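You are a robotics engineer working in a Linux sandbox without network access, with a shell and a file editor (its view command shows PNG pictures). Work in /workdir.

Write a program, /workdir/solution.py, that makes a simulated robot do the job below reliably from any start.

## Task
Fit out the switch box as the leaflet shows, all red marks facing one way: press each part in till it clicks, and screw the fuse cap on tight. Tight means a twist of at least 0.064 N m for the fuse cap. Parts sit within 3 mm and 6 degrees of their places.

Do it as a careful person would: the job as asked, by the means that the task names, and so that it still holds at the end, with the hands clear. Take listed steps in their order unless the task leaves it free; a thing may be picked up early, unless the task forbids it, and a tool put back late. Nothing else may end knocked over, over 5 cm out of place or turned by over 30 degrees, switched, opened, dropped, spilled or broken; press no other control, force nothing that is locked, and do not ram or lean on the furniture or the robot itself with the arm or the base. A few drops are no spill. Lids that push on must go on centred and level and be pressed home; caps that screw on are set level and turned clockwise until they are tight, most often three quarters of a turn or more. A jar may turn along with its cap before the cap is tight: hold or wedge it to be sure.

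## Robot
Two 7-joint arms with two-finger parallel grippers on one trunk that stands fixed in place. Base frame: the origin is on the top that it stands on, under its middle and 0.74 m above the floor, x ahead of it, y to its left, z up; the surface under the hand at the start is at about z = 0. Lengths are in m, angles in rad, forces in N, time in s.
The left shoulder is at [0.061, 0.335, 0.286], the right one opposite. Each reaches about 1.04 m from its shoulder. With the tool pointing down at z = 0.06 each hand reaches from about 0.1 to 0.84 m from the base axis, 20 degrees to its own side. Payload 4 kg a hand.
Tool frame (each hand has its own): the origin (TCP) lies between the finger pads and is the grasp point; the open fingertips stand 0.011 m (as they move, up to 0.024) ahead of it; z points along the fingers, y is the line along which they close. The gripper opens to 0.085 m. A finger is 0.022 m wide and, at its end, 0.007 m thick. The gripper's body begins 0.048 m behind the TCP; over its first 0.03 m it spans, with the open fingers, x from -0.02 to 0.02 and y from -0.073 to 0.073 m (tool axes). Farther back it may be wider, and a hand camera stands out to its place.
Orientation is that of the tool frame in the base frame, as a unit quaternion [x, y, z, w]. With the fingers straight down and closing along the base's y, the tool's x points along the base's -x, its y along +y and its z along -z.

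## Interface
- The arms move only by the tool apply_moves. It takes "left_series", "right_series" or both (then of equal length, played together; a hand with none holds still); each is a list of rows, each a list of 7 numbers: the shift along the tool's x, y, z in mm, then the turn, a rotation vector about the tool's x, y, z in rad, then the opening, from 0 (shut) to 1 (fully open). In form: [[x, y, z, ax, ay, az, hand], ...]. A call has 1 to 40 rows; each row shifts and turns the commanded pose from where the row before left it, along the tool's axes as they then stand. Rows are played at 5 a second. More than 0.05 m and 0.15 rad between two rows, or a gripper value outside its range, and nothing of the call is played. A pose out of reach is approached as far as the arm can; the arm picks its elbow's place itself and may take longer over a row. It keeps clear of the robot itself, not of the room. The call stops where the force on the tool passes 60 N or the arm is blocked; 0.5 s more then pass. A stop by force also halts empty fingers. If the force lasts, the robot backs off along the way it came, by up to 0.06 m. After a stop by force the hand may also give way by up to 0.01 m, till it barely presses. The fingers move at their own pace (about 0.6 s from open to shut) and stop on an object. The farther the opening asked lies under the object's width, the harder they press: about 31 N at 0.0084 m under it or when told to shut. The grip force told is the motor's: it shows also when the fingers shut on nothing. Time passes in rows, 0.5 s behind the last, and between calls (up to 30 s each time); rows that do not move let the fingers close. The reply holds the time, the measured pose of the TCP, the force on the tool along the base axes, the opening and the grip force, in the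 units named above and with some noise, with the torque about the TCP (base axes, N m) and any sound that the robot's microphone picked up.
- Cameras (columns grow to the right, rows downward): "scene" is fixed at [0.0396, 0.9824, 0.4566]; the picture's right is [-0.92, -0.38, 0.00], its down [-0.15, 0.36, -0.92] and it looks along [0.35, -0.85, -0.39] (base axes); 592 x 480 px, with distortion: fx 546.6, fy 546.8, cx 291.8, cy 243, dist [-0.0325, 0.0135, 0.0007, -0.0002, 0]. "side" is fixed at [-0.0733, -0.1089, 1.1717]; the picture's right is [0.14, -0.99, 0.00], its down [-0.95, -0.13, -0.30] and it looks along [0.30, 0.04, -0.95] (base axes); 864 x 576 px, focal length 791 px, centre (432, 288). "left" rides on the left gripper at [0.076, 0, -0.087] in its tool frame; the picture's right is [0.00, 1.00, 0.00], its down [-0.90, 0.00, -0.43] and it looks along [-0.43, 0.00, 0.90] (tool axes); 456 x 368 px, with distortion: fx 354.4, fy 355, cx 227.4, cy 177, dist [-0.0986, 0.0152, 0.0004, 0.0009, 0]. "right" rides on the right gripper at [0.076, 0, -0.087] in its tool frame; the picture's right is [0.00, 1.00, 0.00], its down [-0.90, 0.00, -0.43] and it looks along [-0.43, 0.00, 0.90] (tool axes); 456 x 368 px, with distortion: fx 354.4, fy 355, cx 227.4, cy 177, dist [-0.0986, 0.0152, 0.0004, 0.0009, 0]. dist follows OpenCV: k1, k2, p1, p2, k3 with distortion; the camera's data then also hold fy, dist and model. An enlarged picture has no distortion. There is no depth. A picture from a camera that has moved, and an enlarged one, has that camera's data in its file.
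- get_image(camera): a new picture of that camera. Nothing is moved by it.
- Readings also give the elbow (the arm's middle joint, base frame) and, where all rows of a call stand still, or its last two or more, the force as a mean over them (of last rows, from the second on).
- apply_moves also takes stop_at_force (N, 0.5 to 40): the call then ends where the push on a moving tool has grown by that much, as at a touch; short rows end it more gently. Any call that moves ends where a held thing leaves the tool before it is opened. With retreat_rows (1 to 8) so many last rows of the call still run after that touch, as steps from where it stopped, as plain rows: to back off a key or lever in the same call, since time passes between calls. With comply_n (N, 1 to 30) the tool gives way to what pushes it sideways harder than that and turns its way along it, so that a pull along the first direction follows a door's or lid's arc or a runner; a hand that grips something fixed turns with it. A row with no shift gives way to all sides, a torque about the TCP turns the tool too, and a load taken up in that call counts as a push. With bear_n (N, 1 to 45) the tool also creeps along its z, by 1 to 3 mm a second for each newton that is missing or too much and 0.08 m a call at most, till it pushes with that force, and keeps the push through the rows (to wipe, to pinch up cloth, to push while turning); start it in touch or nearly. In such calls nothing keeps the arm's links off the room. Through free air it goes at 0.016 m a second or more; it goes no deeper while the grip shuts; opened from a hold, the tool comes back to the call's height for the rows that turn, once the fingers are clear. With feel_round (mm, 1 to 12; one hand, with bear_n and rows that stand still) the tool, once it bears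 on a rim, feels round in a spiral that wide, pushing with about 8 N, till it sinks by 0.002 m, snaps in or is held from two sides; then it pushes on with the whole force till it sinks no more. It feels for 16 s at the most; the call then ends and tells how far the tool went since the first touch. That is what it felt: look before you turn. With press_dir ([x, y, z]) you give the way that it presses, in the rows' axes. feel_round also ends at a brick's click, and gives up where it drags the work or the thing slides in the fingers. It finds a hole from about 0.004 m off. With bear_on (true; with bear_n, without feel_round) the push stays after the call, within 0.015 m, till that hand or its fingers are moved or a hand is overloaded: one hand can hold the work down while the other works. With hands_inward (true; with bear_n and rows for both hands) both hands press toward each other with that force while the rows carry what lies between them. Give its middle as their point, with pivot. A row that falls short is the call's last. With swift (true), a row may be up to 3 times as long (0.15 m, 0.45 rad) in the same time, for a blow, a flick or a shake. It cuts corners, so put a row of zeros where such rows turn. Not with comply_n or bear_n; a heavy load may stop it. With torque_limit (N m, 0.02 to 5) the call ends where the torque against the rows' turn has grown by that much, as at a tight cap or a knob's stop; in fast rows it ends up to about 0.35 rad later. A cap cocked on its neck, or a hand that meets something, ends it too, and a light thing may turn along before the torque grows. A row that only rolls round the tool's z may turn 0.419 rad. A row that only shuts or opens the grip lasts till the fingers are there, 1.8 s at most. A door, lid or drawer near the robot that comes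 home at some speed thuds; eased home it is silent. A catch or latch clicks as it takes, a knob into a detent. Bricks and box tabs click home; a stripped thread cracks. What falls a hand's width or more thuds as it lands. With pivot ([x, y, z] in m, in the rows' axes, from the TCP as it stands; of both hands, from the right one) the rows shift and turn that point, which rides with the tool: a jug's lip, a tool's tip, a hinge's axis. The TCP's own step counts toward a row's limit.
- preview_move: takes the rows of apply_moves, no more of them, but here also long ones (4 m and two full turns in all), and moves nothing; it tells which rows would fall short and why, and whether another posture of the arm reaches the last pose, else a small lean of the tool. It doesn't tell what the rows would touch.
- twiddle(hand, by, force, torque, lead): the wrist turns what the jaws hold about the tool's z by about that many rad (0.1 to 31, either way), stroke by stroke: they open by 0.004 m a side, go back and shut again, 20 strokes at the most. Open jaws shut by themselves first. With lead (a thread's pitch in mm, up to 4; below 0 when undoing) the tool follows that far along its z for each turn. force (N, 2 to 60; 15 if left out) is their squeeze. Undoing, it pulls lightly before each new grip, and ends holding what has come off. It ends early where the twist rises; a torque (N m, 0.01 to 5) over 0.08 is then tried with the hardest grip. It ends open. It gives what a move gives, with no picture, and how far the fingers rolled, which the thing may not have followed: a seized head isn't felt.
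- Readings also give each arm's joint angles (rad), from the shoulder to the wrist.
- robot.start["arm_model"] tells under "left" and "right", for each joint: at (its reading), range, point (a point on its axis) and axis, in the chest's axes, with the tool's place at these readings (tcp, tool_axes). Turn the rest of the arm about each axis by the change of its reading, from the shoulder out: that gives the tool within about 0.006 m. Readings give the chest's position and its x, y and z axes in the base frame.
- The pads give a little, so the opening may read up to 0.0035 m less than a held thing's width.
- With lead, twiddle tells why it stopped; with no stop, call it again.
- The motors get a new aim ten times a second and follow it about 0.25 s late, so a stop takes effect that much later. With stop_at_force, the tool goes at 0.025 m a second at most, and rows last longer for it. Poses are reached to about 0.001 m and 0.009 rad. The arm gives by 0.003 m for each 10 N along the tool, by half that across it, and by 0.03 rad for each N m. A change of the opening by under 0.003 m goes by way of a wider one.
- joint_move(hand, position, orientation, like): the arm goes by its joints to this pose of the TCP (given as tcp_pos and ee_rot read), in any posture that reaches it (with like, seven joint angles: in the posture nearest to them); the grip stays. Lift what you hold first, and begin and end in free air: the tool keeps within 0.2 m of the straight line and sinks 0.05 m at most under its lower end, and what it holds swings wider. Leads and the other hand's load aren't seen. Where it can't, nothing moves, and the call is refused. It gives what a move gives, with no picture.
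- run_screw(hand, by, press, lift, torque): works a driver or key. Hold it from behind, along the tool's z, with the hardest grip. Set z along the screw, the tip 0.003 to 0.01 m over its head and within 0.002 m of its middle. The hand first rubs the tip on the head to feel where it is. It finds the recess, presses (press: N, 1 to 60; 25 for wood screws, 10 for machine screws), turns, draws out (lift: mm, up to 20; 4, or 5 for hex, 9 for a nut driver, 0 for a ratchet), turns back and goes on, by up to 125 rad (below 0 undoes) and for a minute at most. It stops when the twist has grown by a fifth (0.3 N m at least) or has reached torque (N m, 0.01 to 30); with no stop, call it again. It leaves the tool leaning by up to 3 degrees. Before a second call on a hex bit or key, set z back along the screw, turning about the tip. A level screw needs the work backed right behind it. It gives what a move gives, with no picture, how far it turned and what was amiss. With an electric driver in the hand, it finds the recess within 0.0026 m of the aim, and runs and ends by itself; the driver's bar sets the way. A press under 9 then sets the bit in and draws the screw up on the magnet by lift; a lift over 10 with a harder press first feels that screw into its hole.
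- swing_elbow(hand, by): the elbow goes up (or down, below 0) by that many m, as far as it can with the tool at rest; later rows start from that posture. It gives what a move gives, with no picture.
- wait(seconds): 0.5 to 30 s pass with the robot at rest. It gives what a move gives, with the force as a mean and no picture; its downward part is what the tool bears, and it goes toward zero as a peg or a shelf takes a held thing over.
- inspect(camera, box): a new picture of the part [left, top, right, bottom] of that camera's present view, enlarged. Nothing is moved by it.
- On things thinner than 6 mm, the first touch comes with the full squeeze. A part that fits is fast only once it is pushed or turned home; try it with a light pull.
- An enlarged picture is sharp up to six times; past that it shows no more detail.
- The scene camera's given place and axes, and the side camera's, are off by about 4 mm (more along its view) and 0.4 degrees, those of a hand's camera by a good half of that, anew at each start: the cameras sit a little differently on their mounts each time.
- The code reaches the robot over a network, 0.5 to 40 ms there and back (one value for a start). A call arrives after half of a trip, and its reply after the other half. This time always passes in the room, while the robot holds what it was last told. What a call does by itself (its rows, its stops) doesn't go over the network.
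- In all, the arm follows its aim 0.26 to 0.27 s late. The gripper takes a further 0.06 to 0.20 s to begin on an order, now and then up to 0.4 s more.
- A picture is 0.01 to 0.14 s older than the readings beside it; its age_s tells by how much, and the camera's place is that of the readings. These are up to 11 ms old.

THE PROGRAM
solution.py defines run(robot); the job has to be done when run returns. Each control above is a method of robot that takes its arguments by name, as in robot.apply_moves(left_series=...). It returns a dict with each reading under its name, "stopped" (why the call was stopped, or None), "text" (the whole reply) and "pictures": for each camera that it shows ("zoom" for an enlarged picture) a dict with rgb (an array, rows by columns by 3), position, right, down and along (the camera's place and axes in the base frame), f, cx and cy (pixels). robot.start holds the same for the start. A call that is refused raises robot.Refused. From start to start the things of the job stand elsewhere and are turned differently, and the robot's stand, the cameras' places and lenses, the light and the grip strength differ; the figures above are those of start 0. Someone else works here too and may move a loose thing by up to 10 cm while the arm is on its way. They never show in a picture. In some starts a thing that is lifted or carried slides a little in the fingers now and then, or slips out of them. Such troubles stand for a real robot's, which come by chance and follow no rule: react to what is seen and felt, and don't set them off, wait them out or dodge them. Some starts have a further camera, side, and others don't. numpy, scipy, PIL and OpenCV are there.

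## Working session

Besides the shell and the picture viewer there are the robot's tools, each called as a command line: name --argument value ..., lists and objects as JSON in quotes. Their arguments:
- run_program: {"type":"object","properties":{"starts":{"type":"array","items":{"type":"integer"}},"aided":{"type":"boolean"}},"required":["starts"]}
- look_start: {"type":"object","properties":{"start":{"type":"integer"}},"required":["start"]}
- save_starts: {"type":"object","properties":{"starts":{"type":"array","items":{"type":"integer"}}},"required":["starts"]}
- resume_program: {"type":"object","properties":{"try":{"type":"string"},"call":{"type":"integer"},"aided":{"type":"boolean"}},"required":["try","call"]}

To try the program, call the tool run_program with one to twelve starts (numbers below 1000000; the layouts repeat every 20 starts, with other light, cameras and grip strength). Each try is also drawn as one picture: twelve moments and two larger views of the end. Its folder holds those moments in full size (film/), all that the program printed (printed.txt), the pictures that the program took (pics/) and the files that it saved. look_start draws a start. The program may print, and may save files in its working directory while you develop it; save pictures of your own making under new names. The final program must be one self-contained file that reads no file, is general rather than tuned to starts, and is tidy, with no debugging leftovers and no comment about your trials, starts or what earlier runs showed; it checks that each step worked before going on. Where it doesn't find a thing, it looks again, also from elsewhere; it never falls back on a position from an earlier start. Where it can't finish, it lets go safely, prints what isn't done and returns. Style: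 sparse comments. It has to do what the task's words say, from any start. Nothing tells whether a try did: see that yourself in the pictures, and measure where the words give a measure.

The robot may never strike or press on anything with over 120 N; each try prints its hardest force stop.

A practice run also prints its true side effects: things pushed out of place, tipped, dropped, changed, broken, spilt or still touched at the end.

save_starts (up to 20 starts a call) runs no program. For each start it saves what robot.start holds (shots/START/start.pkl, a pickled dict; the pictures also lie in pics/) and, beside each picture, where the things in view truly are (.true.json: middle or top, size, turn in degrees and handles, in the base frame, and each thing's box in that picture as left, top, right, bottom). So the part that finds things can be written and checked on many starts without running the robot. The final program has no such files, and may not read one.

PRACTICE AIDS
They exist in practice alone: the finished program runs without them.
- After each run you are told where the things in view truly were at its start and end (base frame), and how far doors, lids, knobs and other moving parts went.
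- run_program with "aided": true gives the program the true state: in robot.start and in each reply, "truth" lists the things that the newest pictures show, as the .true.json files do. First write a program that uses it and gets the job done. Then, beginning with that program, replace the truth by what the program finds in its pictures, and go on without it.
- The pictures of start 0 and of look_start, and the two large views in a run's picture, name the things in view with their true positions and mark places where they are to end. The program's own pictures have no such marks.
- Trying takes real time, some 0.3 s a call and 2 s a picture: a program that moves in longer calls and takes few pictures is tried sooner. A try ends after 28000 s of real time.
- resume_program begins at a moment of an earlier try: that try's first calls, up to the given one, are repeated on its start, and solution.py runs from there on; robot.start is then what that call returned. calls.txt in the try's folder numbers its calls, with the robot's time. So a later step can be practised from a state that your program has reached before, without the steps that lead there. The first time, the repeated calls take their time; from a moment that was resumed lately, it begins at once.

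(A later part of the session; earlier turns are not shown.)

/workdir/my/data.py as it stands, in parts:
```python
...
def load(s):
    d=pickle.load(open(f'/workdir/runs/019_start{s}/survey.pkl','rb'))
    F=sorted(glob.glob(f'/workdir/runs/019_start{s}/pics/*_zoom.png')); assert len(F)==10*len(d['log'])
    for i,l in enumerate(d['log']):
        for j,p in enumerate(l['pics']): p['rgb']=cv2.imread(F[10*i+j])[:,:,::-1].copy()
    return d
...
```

resume_program --try "022_start43" --call 312

```text
start 43: the program ran to its end; ended at 670 s after 86 calls; force stops 0; side effects: sb trim is still touched; picture: runs/024_start43/film.png
truly, at the start (base frame, m): cartridge fuse middle [0.276, -0.335, 0.02], turned -90.0 degrees; switch box middle [0.406, 0.04, 0.021], turned -91.0 degrees; pilot lamp module middle [0.18, 0.069, 0.017], turned -50.0 degrees; narrow switch module middle [0.267, 0.026, 0.017], turned -56.0 degrees; three-pin socket module middle [0.472, 0.37, 0.019], turned 42.0 degrees; fan regulator module middle [0.237, 0.552, 0.021], turned -156.0 degrees; fuse holder module middle [0.449, 0.193, 0.022], turned 111.0 degrees; narrow switch module middle [0.423, 0.294, 0.021], turned -42.0 degrees; two-pin socket module middle [0.24, 0.399, 0.019], turned 75.0 degrees; wide switch module middle [0.352, 0.38, 0.021], turned 117.0 degrees; trim frame middle [0.386, -0.23, 0.016], turned -90.0 degrees; trim frame middle [0.471, -0.23, 0.016], turned -90.0 degrees; regulator knob middle [0.597, -0.408, 0.009], turned 50.0 degrees; fuse cap middle [0.246, -0.476, 0.01], turned 0.0 degrees; three-pin adaptor middle [0.301, -0.135, 0.029], turned 17.0 degrees; plug-in night lamp middle [0.231, -0.186, 0.035], turned 14.0 degrees
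truly, at the end (base frame, m): cartridge fuse middle [0.276, -0.335, 0.02], turned -90.0 degrees; switch box middle [0.406, 0.04, 0.021], turned -91.0 degrees; pilot lamp module middle [0.441, 0.102, 0.041], turned -91.0 degrees; narrow switch module middle [0.441, 0.077, 0.042], turned -91.0 degrees; three-pin socket module middle [0.44, 0.04, 0.039], turned -91.0 degrees; fan regulator module middle [0.438, -0.01, 0.046], turned -92.0 degrees; fuse holder module middle [0.358, 0.104, 0.042], turned 89.0 degrees; narrow switch module middle [0.357, 0.079, 0.041], turned -91.0 degrees; two-pin socket module middle [0.356, 0.042, 0.039], turned 88.0 degrees; wide switch module middle [0.354, -0.008, 0.041], turned -91.0 degrees; trim frame middle [0.386, -0.23, 0.016], turned -90.0 degrees; trim frame middle [0.439, 0.04, 0.052], turned -92.0 degrees; regulator knob middle [0.597, -0.408, 0.009], turned 50.0 degrees; fuse cap middle [0.246, -0.476, 0.01], turned 0.0 degrees; three-pin adaptor middle [0.301, -0.135, 0.029], turned 17.0 degrees; plug-in night lamp middle [0.231, -0.186, 0.035], turned 14.0 degrees
.6, 0.1, 9.4]  | b20 [ 0.2  0.  -0.8] F[-0.7, 0.4, 19.7]  | ease [-0.5  0.8 -0.8] F[-0.1, -0.6, 4.5]  | up [-0.6  1.6  4.9] F[3.2, -0.7, -2.0] 
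1.4 0 | over [0.9 1.  3.3] F[-1.5, 1.0, -1.1]  | b4 [ 0.6  0.3 -0.7] F[0.7, -0.5, 2.9]  | b10 [ 0.7  0.2 -0.8] F[-0.7, 0.6, 8.6]  | b20 [ 0.6  0.2 -1.1] F[0.4, 1.7, 19.3]  | ease [-0.7  1.1 -1.2] F[0.6, -0.5, 3.9]  | up [-0.8  1.6  4.5] F[2.0, -0.4, 0.0] 
-1.4 0 | over [-0.7  0.7  3.7] F[2.5, -0.9, -0.5]  | b4 [-0.6  0.2 -1.1] F[-0.4, 0.3, 5.4]  | b10 [-0.2  0.  -1.1] F[-1.3, 1.3, 10.6]  | b20 [-0.1 -0.1 -1.3] F[-0.5, -0.6, 17.2]  | ease [-0.7  0.9 -1.2] F[0.6, -1.2, 2.6]  | up [-0.5  1.4  4.5] F[1.4, -1.1, -0.5] 
0 1.4 | over [-0.4  1.6  3.8] F[1.4, 0.3, -0.3]  | b4 [ 0.6  1.2 -1.3] F[-0.8, 0.9, 3.7]  | b10 [ 0.6  1.1 -1.3] F[-1.6, 0.8, 10.4]  | b20 [ 0.7  1.1 -1.4] F[0.1, 0.3, 19.6]  | ease [-0.5  1.5 -1. ] F[0.7, -0.3, 3.7]  | up [-0.8  2.2  3.4] F[2.5, -1.7, -1.3] heard: pop
0 -1.4 | over [-0.6 -0.4  3.3] F[-0.2, 1.8, 0.1]  | b4 [ 0.1 -0.1 -1.2] F[-0.3, 1.5, 4.8]  | b10 [ 0.1 -0.1 -1.3] F[-0.5, -0.1, 10.9]  | b20 [ 0.2 -0.1 -1.4] F[-0.7, 1.3, 18.9]  | ease [-0.4  0.8 -1.3] F[1.0, -0.3, 4.1]  | up [-0.5  2.1  4.4] F[0.3, -1.2, -0.1] 
0.8 -0.8 | over [ 0.7 -0.2  3.6] F[-0.2, 1.5, 0.6]  | b4 [ 0.8 -0.2 -1.4] F[-1.5, 0.8, 3.6]  | b10 [ 0.7 -0.2 -1.4] F[-1.5, -0.4, 8.5]  | b20 [ 0.7 -0.2 -1.5] F[-1.0, 0.9, 19.3]  | ease [-0.5  0.8 -1.3] F[0.7, 0.5, 4.3]  | up [-0.6  2.1  4.5] F[2.7, 0.2, -1.3] 
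-0.8 0.8 | over [-0.9  0.9  3.7] F[1.9, 0.1, 0.0]  | b4 [-0.1  0.4 -1.2] F[0.2, 1.4, 4.8]  | b10 [-0.2  0.4 -1.3] F[-0.5, 0.3, 9.8]  | b20 [-0.1  0.4 -1.6] F[-0.2, 1.7, 19.2]  | ease [-0.5  0.9 -1.3] F[2.0, -0.9, 3.5]  | up [-0.4  1.7  3.4] F[0.0, 0.4, -0.2] 
0.8 0.8 | over [0.3 1.3 3.2] F[0.2, -0.1, -0.7]  | b4 [ 0.6  0.9 -1.5] F[-0.6, 1.7, 3.4]  | b10 [ 0.7  0.8 -1.8] F[-0.3, 1.4, 9.4]  | b20 [ 0.6  0.8 -2. ] F[-0.5, 0.6, 18.9]  | ease [-0.3  1.4 -1.7] F[1.6, -0.9, 2.8]  | up [-0.8  2.5  3.2] F[5.0, -1.4, -2.2] 
-0.8 -0.8 | over [-0.5 -0.1  4. ] F[2.7, 1.7, -0.8]  | b4 [-0.3  0.1 -1.7] F[0.1, 2.0, 3.3]  | b10 [-0.2  0.1 -1.7] F[0.1, -0.4, 8.5]  | b20 [-0.1  0.2 -1.8] F[-0.1, -0.6, 18.6]  | ease [-0.3  0.6 -1.7] F[0.5, -0.2, 4.0]  | up [-0.8  1.4  3.9] F[2.8, -0.3, -1.5] 
0 0 | over [-0.5  0.2  3.9] F[-0.1, 1.5, 0.5]  | b4 [-0.3 -0.2 -2. ] F[-0.4, 1.8, 4.8]  | b10 [-0.2 -0.2 -2.1] F[0.0, 0.2, 10.8]  | b20 [-0.1 -0.2 -2.1] F[-0.4, 1.1, 19.0]  | ease [-0.9  0.9 -1.8] F[1.3, -0.1, 3.5]  | up [-0.8  1.2  3.5] F[-0.4, 0.6, 0.1]
```

```bash
cd /workdir && head -9 runs/024_start43/printed.txt; ls runs/024_start43 runs/024_start43/film; grep -n 'frame\|trim' runs/024_start43/calls.txt | head -3; python3 - <<'P'
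import json,glob
print(glob.glob('shots/3/pics/*')[:10])
P
```

```text
start [-0.3  0.   1.3] F[-0.1, -0.6, 0.3] 
first [ 0.2 -0.1 -0.1] F[-4.1, 4.0, 18.4] 
up [-0.1  0.3  3.2] F[0.0, -0.1, -0.3] 
0 0 | over [-0.1  0.3  3.4] F[-0.2, 1.2, 0.5]  | b4 [ 0.4  0.  -0. ] F[-0.7, 1.2, 4.4]  | b10 [ 0.5 -0.1 -0. ] F[-0.7, 0.5, 10.0]  | b20 [ 0.5  0.  -0.3] F[-0.9, -0.1, 19.2]  | ease [-0.4  1.  -0.2] F[0.9, -1.3, 3.3]  | up [-0.4  1.1  4.9] F[3.3, 0.5, -0.8] 
0.8 0 | over [0.5 0.5 3.2] F[-0.1, 0.5, -0.6]  | b4 [ 0.6  0.  -0.2] F[-1.2, -0.7, 4.5]  | b10 [ 0.6  0.  -0.2] F[-0.7, 0.1, 10.1]  | b20 [ 0.6  0.1 -0.4] F[-0.8, 0.7, 18.9]  | ease [-0.5  1.2 -0.5] F[0.6, -0.5, 4.3]  | up [-0.4  1.8  3.9] F[2.6, -2.1, -1.8] 
-0.8 0 | over [-0.3  0.7  4. ] F[2.3, 0.6, 0.0]  | b4 [-0.3  0.1 -0.6] F[-0.1, 1.3, 4.6]  | b10 [-0.3  0.1 -0.6] F[-0.1, 0.1, 10.8]  | b20 [-0.2  0.1 -0.7] F[-0.9, 0.9, 20.3]  | ease [-0.4  0.9 -0.4] F[1.0, 0.3, 4.7]  | up [-0.3  1.4  5.3] F[0.8, -0.3, 0.8] 
0 0.8 | over [-0.1  0.7  4. ] F[0.0, 0.6, -0.5]  | b4 [ 0.1  0.2 -0.3] F[-0.5, 0.8, 3.3]  | b10 [ 0.1  0.2 -0.3] F[0.2, 0.0, 9.9]  | b20 [ 0.3  0.2 -0.6] F[-2.3, 0.6, 20.1]  | ease [-0.6  1.4 -0.9] F[1.8, 0.9, 2.0]  | up [-0.5  2.   4.3] F[3.6, -1.7, -1.9] 
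0 -0.8 | over [-0.4 -0.1  3.7] F[1.7, 1.4, 0.4]  | b4 [-0.   0.2 -0.4] F[0.9, -0.1, 2.8]  | b10 [ 0.1  0.2 -0.7] F[0.6, 0.1, 9.4]  | b20 [ 0.2  0.  -0.8] F[-0.7, 0.4, 19.7]  | ease [-0.5  0.8 -0.8] F[-0.1, -0.6, 4.5]  | up [-0.6  1.6  4.9] F[3.2, -0.7, -2.0] 
1.4 0 | over [0.9 1.  3.3] F[-1.5, 1.0, -1.1]  | b4 [ 0.6  0.3 -0.7] F[0.7, -0.5, 2.9]  | b10 [ 0.7  0.2 -0.8] F[-0.7, 0.6, 8.6]  | b20 [ 0.6  0.2 -1.1] F[0.4, 1.7, 19.3]  | ease [-0.7  1.1 -1.2] F[0.6, -0.5, 3.9]  | up [-0.8  1.6  4.5] F[2.0, -0.4, 0.0] 
runs/024_start43:
calls.txt
film
film.png
printed.txt
solution.py

runs/024_start43/film:
00_0s.png
01_34s.png
02_73s.png
03_120s.png
04_153s.png
05_191s.png
06_229s.png
07_288s.png
08_357s.png
09_441s.png
10_551s.png
11_670s.png
['shots/3/pics/000_scene.png', 'shots/3/pics/000_left.json', 'shots/3/pics/000_left.png', 'shots/3/pics/000_side.true.json', 'shots/3/pics/000_scene.json', 'shots/3/pics/000_scene.true.json', 'shots/3/pics/000_right.true.json', 'shots/3/pics/000_right.png', 'shots/3/pics/000_left.true.json', 'shots/3/pics/000_side.json']
```

```bash
cd /workdir && python3 - <<'P'
import pickle,numpy as np
start,calls=pickle.load(open('runs/022_start43/rec.pkl','rb'))
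for n in (297,301,310,311,392,401,402):
    name,k,r=calls[n-1]
    if name=='joint_move': print(n,k)
print([t for t in start['truth'] if 'frame' in t['name']])
P
for s in 42 46 47; do echo "--- $s"; sed -n '/== frame/,/== fuse$/p' runs/022_start$s/log.txt | cut -c1-190 | grep -e over -e 'apply' -e seated -e held | sed 's/stopped in row.*//; s/the [a-z]* tool went since the first touch/went/; s/apply //; s/held.*true/true/' | head -16; done; sed -n '/== night/,$p' runs/022_start49/log.txt | cut -c1-200 | grep -v ' box '| tail -22
```

```text
297 {'hand': 'left', 'position': [0.47068391148155575, -0.22980348340917053, 0.13403295781830016], 'like': [0.9358773513039352, 1.1296448882821857, -6.361106127054234e-06, 0.5111805996203311, 0.00011881097325578344, 1.5007433964821286, 0.631820094250966], 'orientation': [0.7082119659182344, -0.7059998663811323, 6.008127743270828e-08, -2.2210108528301576e-07]}
301 {'hand': 'left', 'position': [0.4711667715300502, -0.2292356010256883, 0.07900789389867197], 'like': [0.934824492409614, 1.1626520875395425, -1.8832747523372665e-05, 0.6143697744312384, 0.0001257296639047446, 1.3645457077693766, 0.6331436284059269], 'orientation': [0.7081109633479478, -0.7061011709279311, 6.123778874542194e-07, 5.20409610849716e-07]}
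311 {'hand': 'left', 'position': [0.4401498860876207, 0.03995037455991365, 0.07965068269489384], 'like': [0.6494695862168165, 0.6684408138725374, -8.989687105314326e-05, 1.7092023979968318, 0.0018048106070265024, 0.7647719885943892, 0.9433321915663857], 'orientation': [-0.6988003174035652, 0.7153164345708053, 0.0005034006843445217, 0.000511289876947223]}
392 {'hand': 'left', 'position': [0.38610159647111886, -0.22908683867374374, 0.07902968156598898], 'like': [1.0406169050547314, 1.0116856142626105, -4.099852526466516e-05, 0.9526784095073041, 0.0001306218999654767, 1.1772043893875794, 0.5274418329766082], 'orientation': [0.7080627075592806, -0.7061495607615058, 1.814133881861484e-07, 3.467713730912353e-07]}
402 {'hand': 'left', 'position': [0.3561723755563583, 0.04258212156612098, 0.08043125722719204], 'like': [0.764535043010344, 0.5613489803226804, -0.00012673028085452594, 1.9406420240718627, -0.005075867278255809, 0.6367117894766281, 0.8329979724145882], 'orientation': [-0.6990155364111024, 0.7151033564051368, -0.0014853727836233077, -0.0015043874833797872]}
[{'name': 'trim frame', 'centre': [0.386, -0.23, 0.016], 'size': [0.163, 0.059, 0.01], 'yaw': -90.0, 'tilt': 0, 'foot_top_z': [0.011, 0.022]}, {'name': 'trim frame', 'centre': [0.471, -0.23, 0.016], 'size': [0.163, 0.059, 0.01], 'yaw': -90.0, 'tilt': 0, 'foot_top_z': [0.011, 0.022]}]
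--- 42
1064 2176.8    l {'stop_at_force': 5} [ 336.2 -281.3   35.6] F [0.2, 0.5, -0.2] gap 0.0791 
1068 2184.1 true [ 1.2 -0.5  0.2] t0
1071 2185.8 true [ 1.3 -0.3  0.4] t0
1073 2187.0 over [-0.3  0.3 14.4] [-0.  -0.1  0.2]
1074 2188.9    l {'stop_at_force': 5} [305.9 -18.5  77.8] F [0.5, 0.9, -0.7] gap 0.0586 
1075 2191.1    l {'bear_n': 18, 'feel_round': 3} [306.6 -18.6  66.6] F [0.1, 0.5, 1.0] gap 0.0597 went: [0.0003, 0.0001, -0.001] / heard: snap / sto
1081 2196.3 seated True [ 0.2 -0.1 -0. ] [-0.2  0.5  0.3] fit 0.95
1119 2304.4    r {'stop_at_force': 5} [ 421.7 -279.9   33.8] F [-0.1, 0.5, 0.2] gap 0.0792 
1123 2314.5 true [-0.6 -0.4  0.8] t0
1126 2316.2 true [-1.  -0.1  0.3] t0
1128 2317.5 over [-0.3 -0.3 14.7] [-0.  -0.   0.1]
1129 2319.5    r {'stop_at_force': 5} [301.6  66.   76.7] F [-0.2, -0.9, 1.0] gap 0.0588 
1130 2321.6    r {'bear_n': 18, 'feel_round': 3} [301.   65.6  65.9] F [0.2, -1.2, 0.4] gap 0.0588 went: [-0.0004, -0.0003, -0.0008] / heard: snap 
1136 2327.2 seated True [-0.   0.   0.6] [ 0.1 -0.3  0.1] fit 0.99
--- 46
 343  603.3    r {'stop_at_force': 5} [ 384.6 -329.4   33. ] F [0.0, 0.2, -0.6] gap 0.0788 
 347  615.7 true [ 0.6 -0.  -0.7] t0
 350  617.7 true [-0.2 -0.6  0.3] t1
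 352  619.1 over [ 0.2 -0.1 14.5] [ 0.1 -0.2  0.3]
 353  622.0    r {'stop_at_force': 5} [320.5 -41.2  66.4] F [-0.2, -1.0, 2.4] gap 0.0588 
 354  623.8    r {'bear_n': 18} [320.8 -41.5  64.9] F [-2.6, -3.1, 16.3] gap 0.0588 heard: snap
 360  629.4 seated True [ 0.6 -0.1  1.8] [-0.1  0.3  0.4] fit 0.93
 368  648.1    r {'stop_at_force': 5} [ 470.6 -329.    33.9] F [0.2, -0.9, 0.2] gap 0.073 
 372  660.2 true [ 1.   0.  -0.1] t0
 375  662.3 true [1.3 0.7 0.6] t0
 377  663.6 over [ 0.   0.2 14.5] [ 0.  -0.1 -0.1]
 378  666.5    r {'stop_at_force': 5} [ 265.2 -104.2   66.6] F [2.7, -1.4, 1.1] gap 0.0586 
 379  668.3    r {'bear_n': 18} [ 265.4 -104.9   64.3] F [2.1, -5.8, 16.0] gap 0.0586 heard: snap
 385  673.9 seated True [-0.6 -0.3  0.6] [ 0.2 -0.3 -0.4] fit 0.93
--- 47
 313  530.6    l {'stop_at_force': 5} [ 350.3 -132.8   34.2] F [0.0, 0.1, 0.6] gap 0.0799 
 317  537.6 true [ 0.1 -0.5  0.3] t0
 320  539.6 true [ 0.3 -0.1  0.4] t0
 322  541.0 over [-0.2  0.1 14.6] [-0.1 -0.  -0.1]
 323  544.0    l {'stop_at_force': 5} [359.1 160.6  65.5] F [-1.3, 0.8, 0.6] gap 0.059 heard: snap
 329  549.5 seated True [ 0.5 -0.2  0.7] [0.  0.2 0.1] fit 0.96
 337  561.9    l {'stop_at_force': 5} [ 435.8 -133.8   34.1] F [-0.1, -0.4, 0.3] gap 0.08 
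 341  569.7 true [-0.  -0.5  0.9] t0
 344  571.7 true [-0.1  0.5  0.3] t0
 346  573.2 over [-0.2 -0.1 15.6] [ 0.1 -0.1 -0. ]
 347  576.5    l {'stop_at_force': 5} [380.4  79.4  65.4] F [0.2, -0.3, -2.8] gap 0.0587 heard: snap / 
 353  582.4 seated True [0.5 0.4 0.8] [ 0.1  0.  -0. ] fit 0.98
 488  779.7    apply r {'bear_n': 18, 'feel_round': 3} [225.1  56.3  93.3] F [1.9, 0.0, 2.1] gap 0.04 the right tool went since the first touch: [0.0049, -0.0003, -0.0054] / heard: pop / stopped in ro
 489  782.2    apply r {'bear_n': 25, 'feel_round': 3} [225.8  57.1  90.9] F [0.5, 0.1, 3.6] gap 0.04 the right tool went since the first touch: [0.0006, 0.0009, -0.0023] / stopped in row 6 (right han
 489  782.2 in False [-0.2 -4.5  6.6] [ 1.8  0.7 -0.3]
 492  784.2 held [-0. -0. -0.] [0. 0. 0.] fit 0.60 0.62 0.66 stay [0.1 0.6 1.1] [1.1 0.  0. ] true [ 0.4 -0.9  0.4] t11
 495  786.0 held [-0. -0. -0.] [0. 0. 0.] fit 0.59 0.61 0.67 stay [0.1 0.2 0.4] [0.4 0.  0. ] true [ 0.2 -0.7  0.7] t11
 497  787.4    joint r  [221.7  57.6 106.3] F [1.2, 0.3, 8.3] gap 0.04 heard: snap
 497  787.4 over [ 1.3 -1.6 22. ] [ 0.2 -0.2  0.1]
 498  788.5    apply r {'stop_at_force': 5} [222.1  57.2 106.4] F [1.4, 1.1, 1.6] gap 0.04 stopped in row 3 (right hand): the force on the tool changed by as much as was asked; the commanded pose now 
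 499  794.9    apply r {'bear_n': 18, 'feel_round': 3} [225.9  57.6  94.7] F [-0.5, -0.4, 0.8] gap 0.04 the right tool went since the first touch: [0.0051, 0.0011, -0.0117] / stopped in row 6 (right h
 500  808.7    apply r {'bear_n': 25, 'feel_round': 3} [227.7  56.   93.7] F [0.6, -0.2, 1.1] gap 0.04 the right tool went since the first touch: [0.0014, -0.0018, -0.0009] / stopped in row 6 (right h
 500  808.7 in False [-1.  -4.7  9.6] [ 3.5  0.  -0.1]
 503  810.7 held [-8.1 -0.1 -1.6] [  0.  -16.3   0. ] fit 0.51 0.61 0.63 stay [ 0.   0.1 -0.6] [0.3 0.  0. ] true [-0.  -1.  -1.2] t14
 506  813.2 held [-0. -0. -0.] [0. 0. 0.] fit 0.62 0.61 0.60 stay [ 0.1 -0.   0.6] [-0.1  0.   0. ] true [-0.2 -0.6 -1.3] t3
 508  814.7 over [-0.1  0.  18.3] [-0.   0.2 -0. ]
 509  815.9    apply r {'stop_at_force': 5} [214.7  55.6  99.5] F [-1.2, -0.2, 0.3] gap 0.04 stopped in row 3 (right hand): the force on the tool changed by as much as was asked; the commanded pose no
 510  821.4    apply r {'bear_n': 18, 'feel_round': 3} [213.8  54.6  82.7] F [0.1, -0.4, 0.5] gap 0.04 the right tool went since the first touch: [-0.0007, -0.0009, -0.0167] / stopped in row 6 (right 
 511  823.2    apply r {'bear_n': 25} [214.4  55.1  82.3] F [-1.4, -6.3, 24.9] gap 0.04 heard: snap
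 511  823.2 in True [-0.6  1.1 -0.2] [ 1.   0.1 -0.5]
 513  825.2 eased [-1.1 -3.  20.3]
 517  829.1 seated True [ 0.3 -0.1  0.9] [-0.1 -0.  -0.1] fit 0.77
 517  829.1 done night lamp clicks 13
 518  834.4 end cpu 87 rss 399
```

```bash
cd /workdir && cat > solution.py <<'P'
import numpy as np
from scipy.spatial.transform import Rotation as Rot
def run(robot):
    r=robot.start; hand='left'; op=(0.0591-0.01)/0.085
    def show(tag):
        extra=[l for l in r['text'].split('\n') if l.startswith(('heard','stopped'))]
        return f"{tag} {np.round(np.array(r[hand+'_tcp_pos'])*1000,1)} F{r[hand+'_contact_force']} {' / '.join(extra)[:30]}"
    def go(tag,rows,**k):
        nonlocal r
        r=robot.apply_moves(**{hand+'_series':[[*map(float,x),op] for x in rows]},**k)
        return show(tag)
    def jm(x,y,z,quat):
        nonlocal r
        r=robot.joint_move(hand=hand,position=[x/1000,y/1000,z/1000],orientation=list(quat),like=list(r[hand+'_joint angles']))
    S=[0]*6; qb=[-0.6988,0.7153,0,0]; qr=[0.7081,-0.7061,0,0]
    def attempt(tag,x,y,q=qb):
        jm(x,y,100,q); jm(x,y,79,q)
        out=[tag,go('down',[[0,0,1.3,0,0,0]]*12,stop_at_force=5)]
        if r[hand+'_tcp_pos'][2]>0.072: out.append(go('feel',[S]*6,bear_n=10,feel_round=2))
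        for f in (8,18):
            if 'snap' in out[-1]: break
            out.append(go(f'b{f}',[S]*7,bear_n=f,comply_n=1))
        out.append(go('ease',[S]*6,bear_n=3,comply_n=1))
        robot.inspect(camera=hand,box=[60,0,400,280])
        out.append(go('up',[[0,0,-3,0,0,0]]*8))
        print(' | '.join(out))
    go('up',[[0,0,-3,0,0,0]]*8)
    attempt('B2',355.8,42.3)
    attempt('B1',439.8,40.8)
    jm(470,-229.2,130,qr); jm(470,-229.2,45,qr); print(go('put',[[0,0,1.3,0,0,0]]*12,stop_at_force=3))
    op=0.073/0.085; go('open',[S]); go('up',[[0,0,-20,0,0,0]]*3)
    jm(386.1,-229.5,79,qr); jm(386.1,-229.5,34,qr); op=(0.0591-0.01)/0.085; print(go('grip',[S])); go('up',[[0,0,-25,0,0,0]]*4)
    attempt('A1',439.8,40)
    attempt('A2',355.8,41.5)
P
```

```text
(no output)
```

resume_program --try "022_start43" --call 312

```text
start 43: the program ran to its end; ended at 597 s after 38 calls; force stops 0; side effects: sb trim is still touched; picture: runs/025_start43/film.png
truly, at the start (base frame, m): cartridge fuse middle [0.276, -0.335, 0.02], turned -90.0 degrees; switch box middle [0.406, 0.04, 0.021], turned -91.0 degrees; pilot lamp module middle [0.18, 0.069, 0.017], turned -50.0 degrees; narrow switch module middle [0.267, 0.026, 0.017], turned -56.0 degrees; three-pin socket module middle [0.472, 0.37, 0.019], turned 42.0 degrees; fan regulator module middle [0.237, 0.552, 0.021], turned -156.0 degrees; fuse holder module middle [0.449, 0.193, 0.022], turned 111.0 degrees; narrow switch module middle [0.423, 0.294, 0.021], turned -42.0 degrees; two-pin socket module middle [0.24, 0.399, 0.019], turned 75.0 degrees; wide switch module middle [0.352, 0.38, 0.021], turned 117.0 degrees; trim frame middle [0.386, -0.23, 0.016], turned -90.0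 degrees; trim frame middle [0.471, -0.23, 0.016], turned -90.0 degrees; regulator knob middle [0.597, -0.408, 0.009], turned 50.0 degrees; fuse cap middle [0.246, -0.476, 0.01], turned 0.0 degrees; three-pin adaptor middle [0.301, -0.135, 0.029], turned 17.0 degrees; plug-in night lamp middle [0.231, -0.186, 0.035], turned 14.0 degrees
truly, at the end (base frame, m): cartridge fuse middle [0.276, -0.335, 0.02], turned -90.0 degrees; switch box middle [0.405, 0.041, 0.021], turned -91.0 degrees; pilot lamp module middle [0.441, 0.103, 0.041], turned -91.0 degrees; narrow switch module middle [0.44, 0.078, 0.042], turned -91.0 degrees; three-pin socket module middle [0.439, 0.04, 0.039], turned -91.0 degrees; fan regulator module middle [0.438, -0.009, 0.045], turned -91.0 degrees; fuse holder module middle [0.357, 0.104, 0.042], turned 89.0 degrees; narrow switch module middle [0.356, 0.079, 0.041], turned -91.0 degrees; two-pin socket module middle [0.355, 0.042, 0.039], turned 89.0 degrees; wide switch module middle [0.354, -0.008, 0.041], turned -91.0 degrees; trim frame middle [0.354, 0.042, 0.069], turned -91.0 degrees; trim frame middle [0.469, -0.231, 0.016], turned -90.0 degrees; regulator knob middle [0.597, -0.408, 0.009], turned 50.0 degrees; fuse cap middle [0.246, -0.476, 0.01], turned 0.0 degrees; three-pin adaptor middle [0.301, -0.135, 0.029], turned 17.0 degrees; plug-in night lamp middle [0.231, -0.186, 0.035], turned 14.0 degrees
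B2 | down [355.6  42.7  64.4] F[0.6, 2.6, -1.4] heard: snap / stopped in row 1 | ease [355.6  42.7  64.4] F[-0.4, -2.1, 3.1]  | up [355.3  43.1  87.1] F[0.0, 0.6, -0.7] heard: pop
B1 | down [440.   40.7  64.6] F[0.0, 0.5, -0.6] stopped in row 12 (left hand): | b8 [440.2  40.5  64.5] F[0.6, -0.3, 7.4]  | b18 [440.2  40.6  63.9] F[-0.8, -0.5, 17.0]  | ease [439.4  41.5  63.9] F[2.4, -1.7, 3.8]  | up [437.4  43.   86.6] F[0.2, -0.5, -0.6] heard: pop
put [ 469.8 -229.9   33. ] F[-0.5, -0.1, -0.1] stopped in row 12 (left hand):
grip [ 386.4 -229.3   34.3] F[-0.7, -0.2, -0.5] 
A1 | down [439.2  40.6  65.2] F[-1.1, -0.7, 3.5] heard: snap | ease [439.2  40.6  65.2] F[1.1, -0.9, 2.8]  | up [437.6  40.4  88.1] F[-0.2, 0.2, -1.2] heard: pop
A2 | down [355.1  41.8  65.7] F[-0.5, 2.1, -0.9] stopped in row 12 (left hand): | b8 [355.2  41.6  64.8] F[0.8, 1.7, 5.6]  | b18 [355.2  41.5  64.4] F[-0.7, 0.5, 17.9]  | ease [354.8  43.2  64.8] F[0.2, 0.6, 4.9]  | up [354.1  42.9  86.3] F[0.2, -0.1, 0.3]
```

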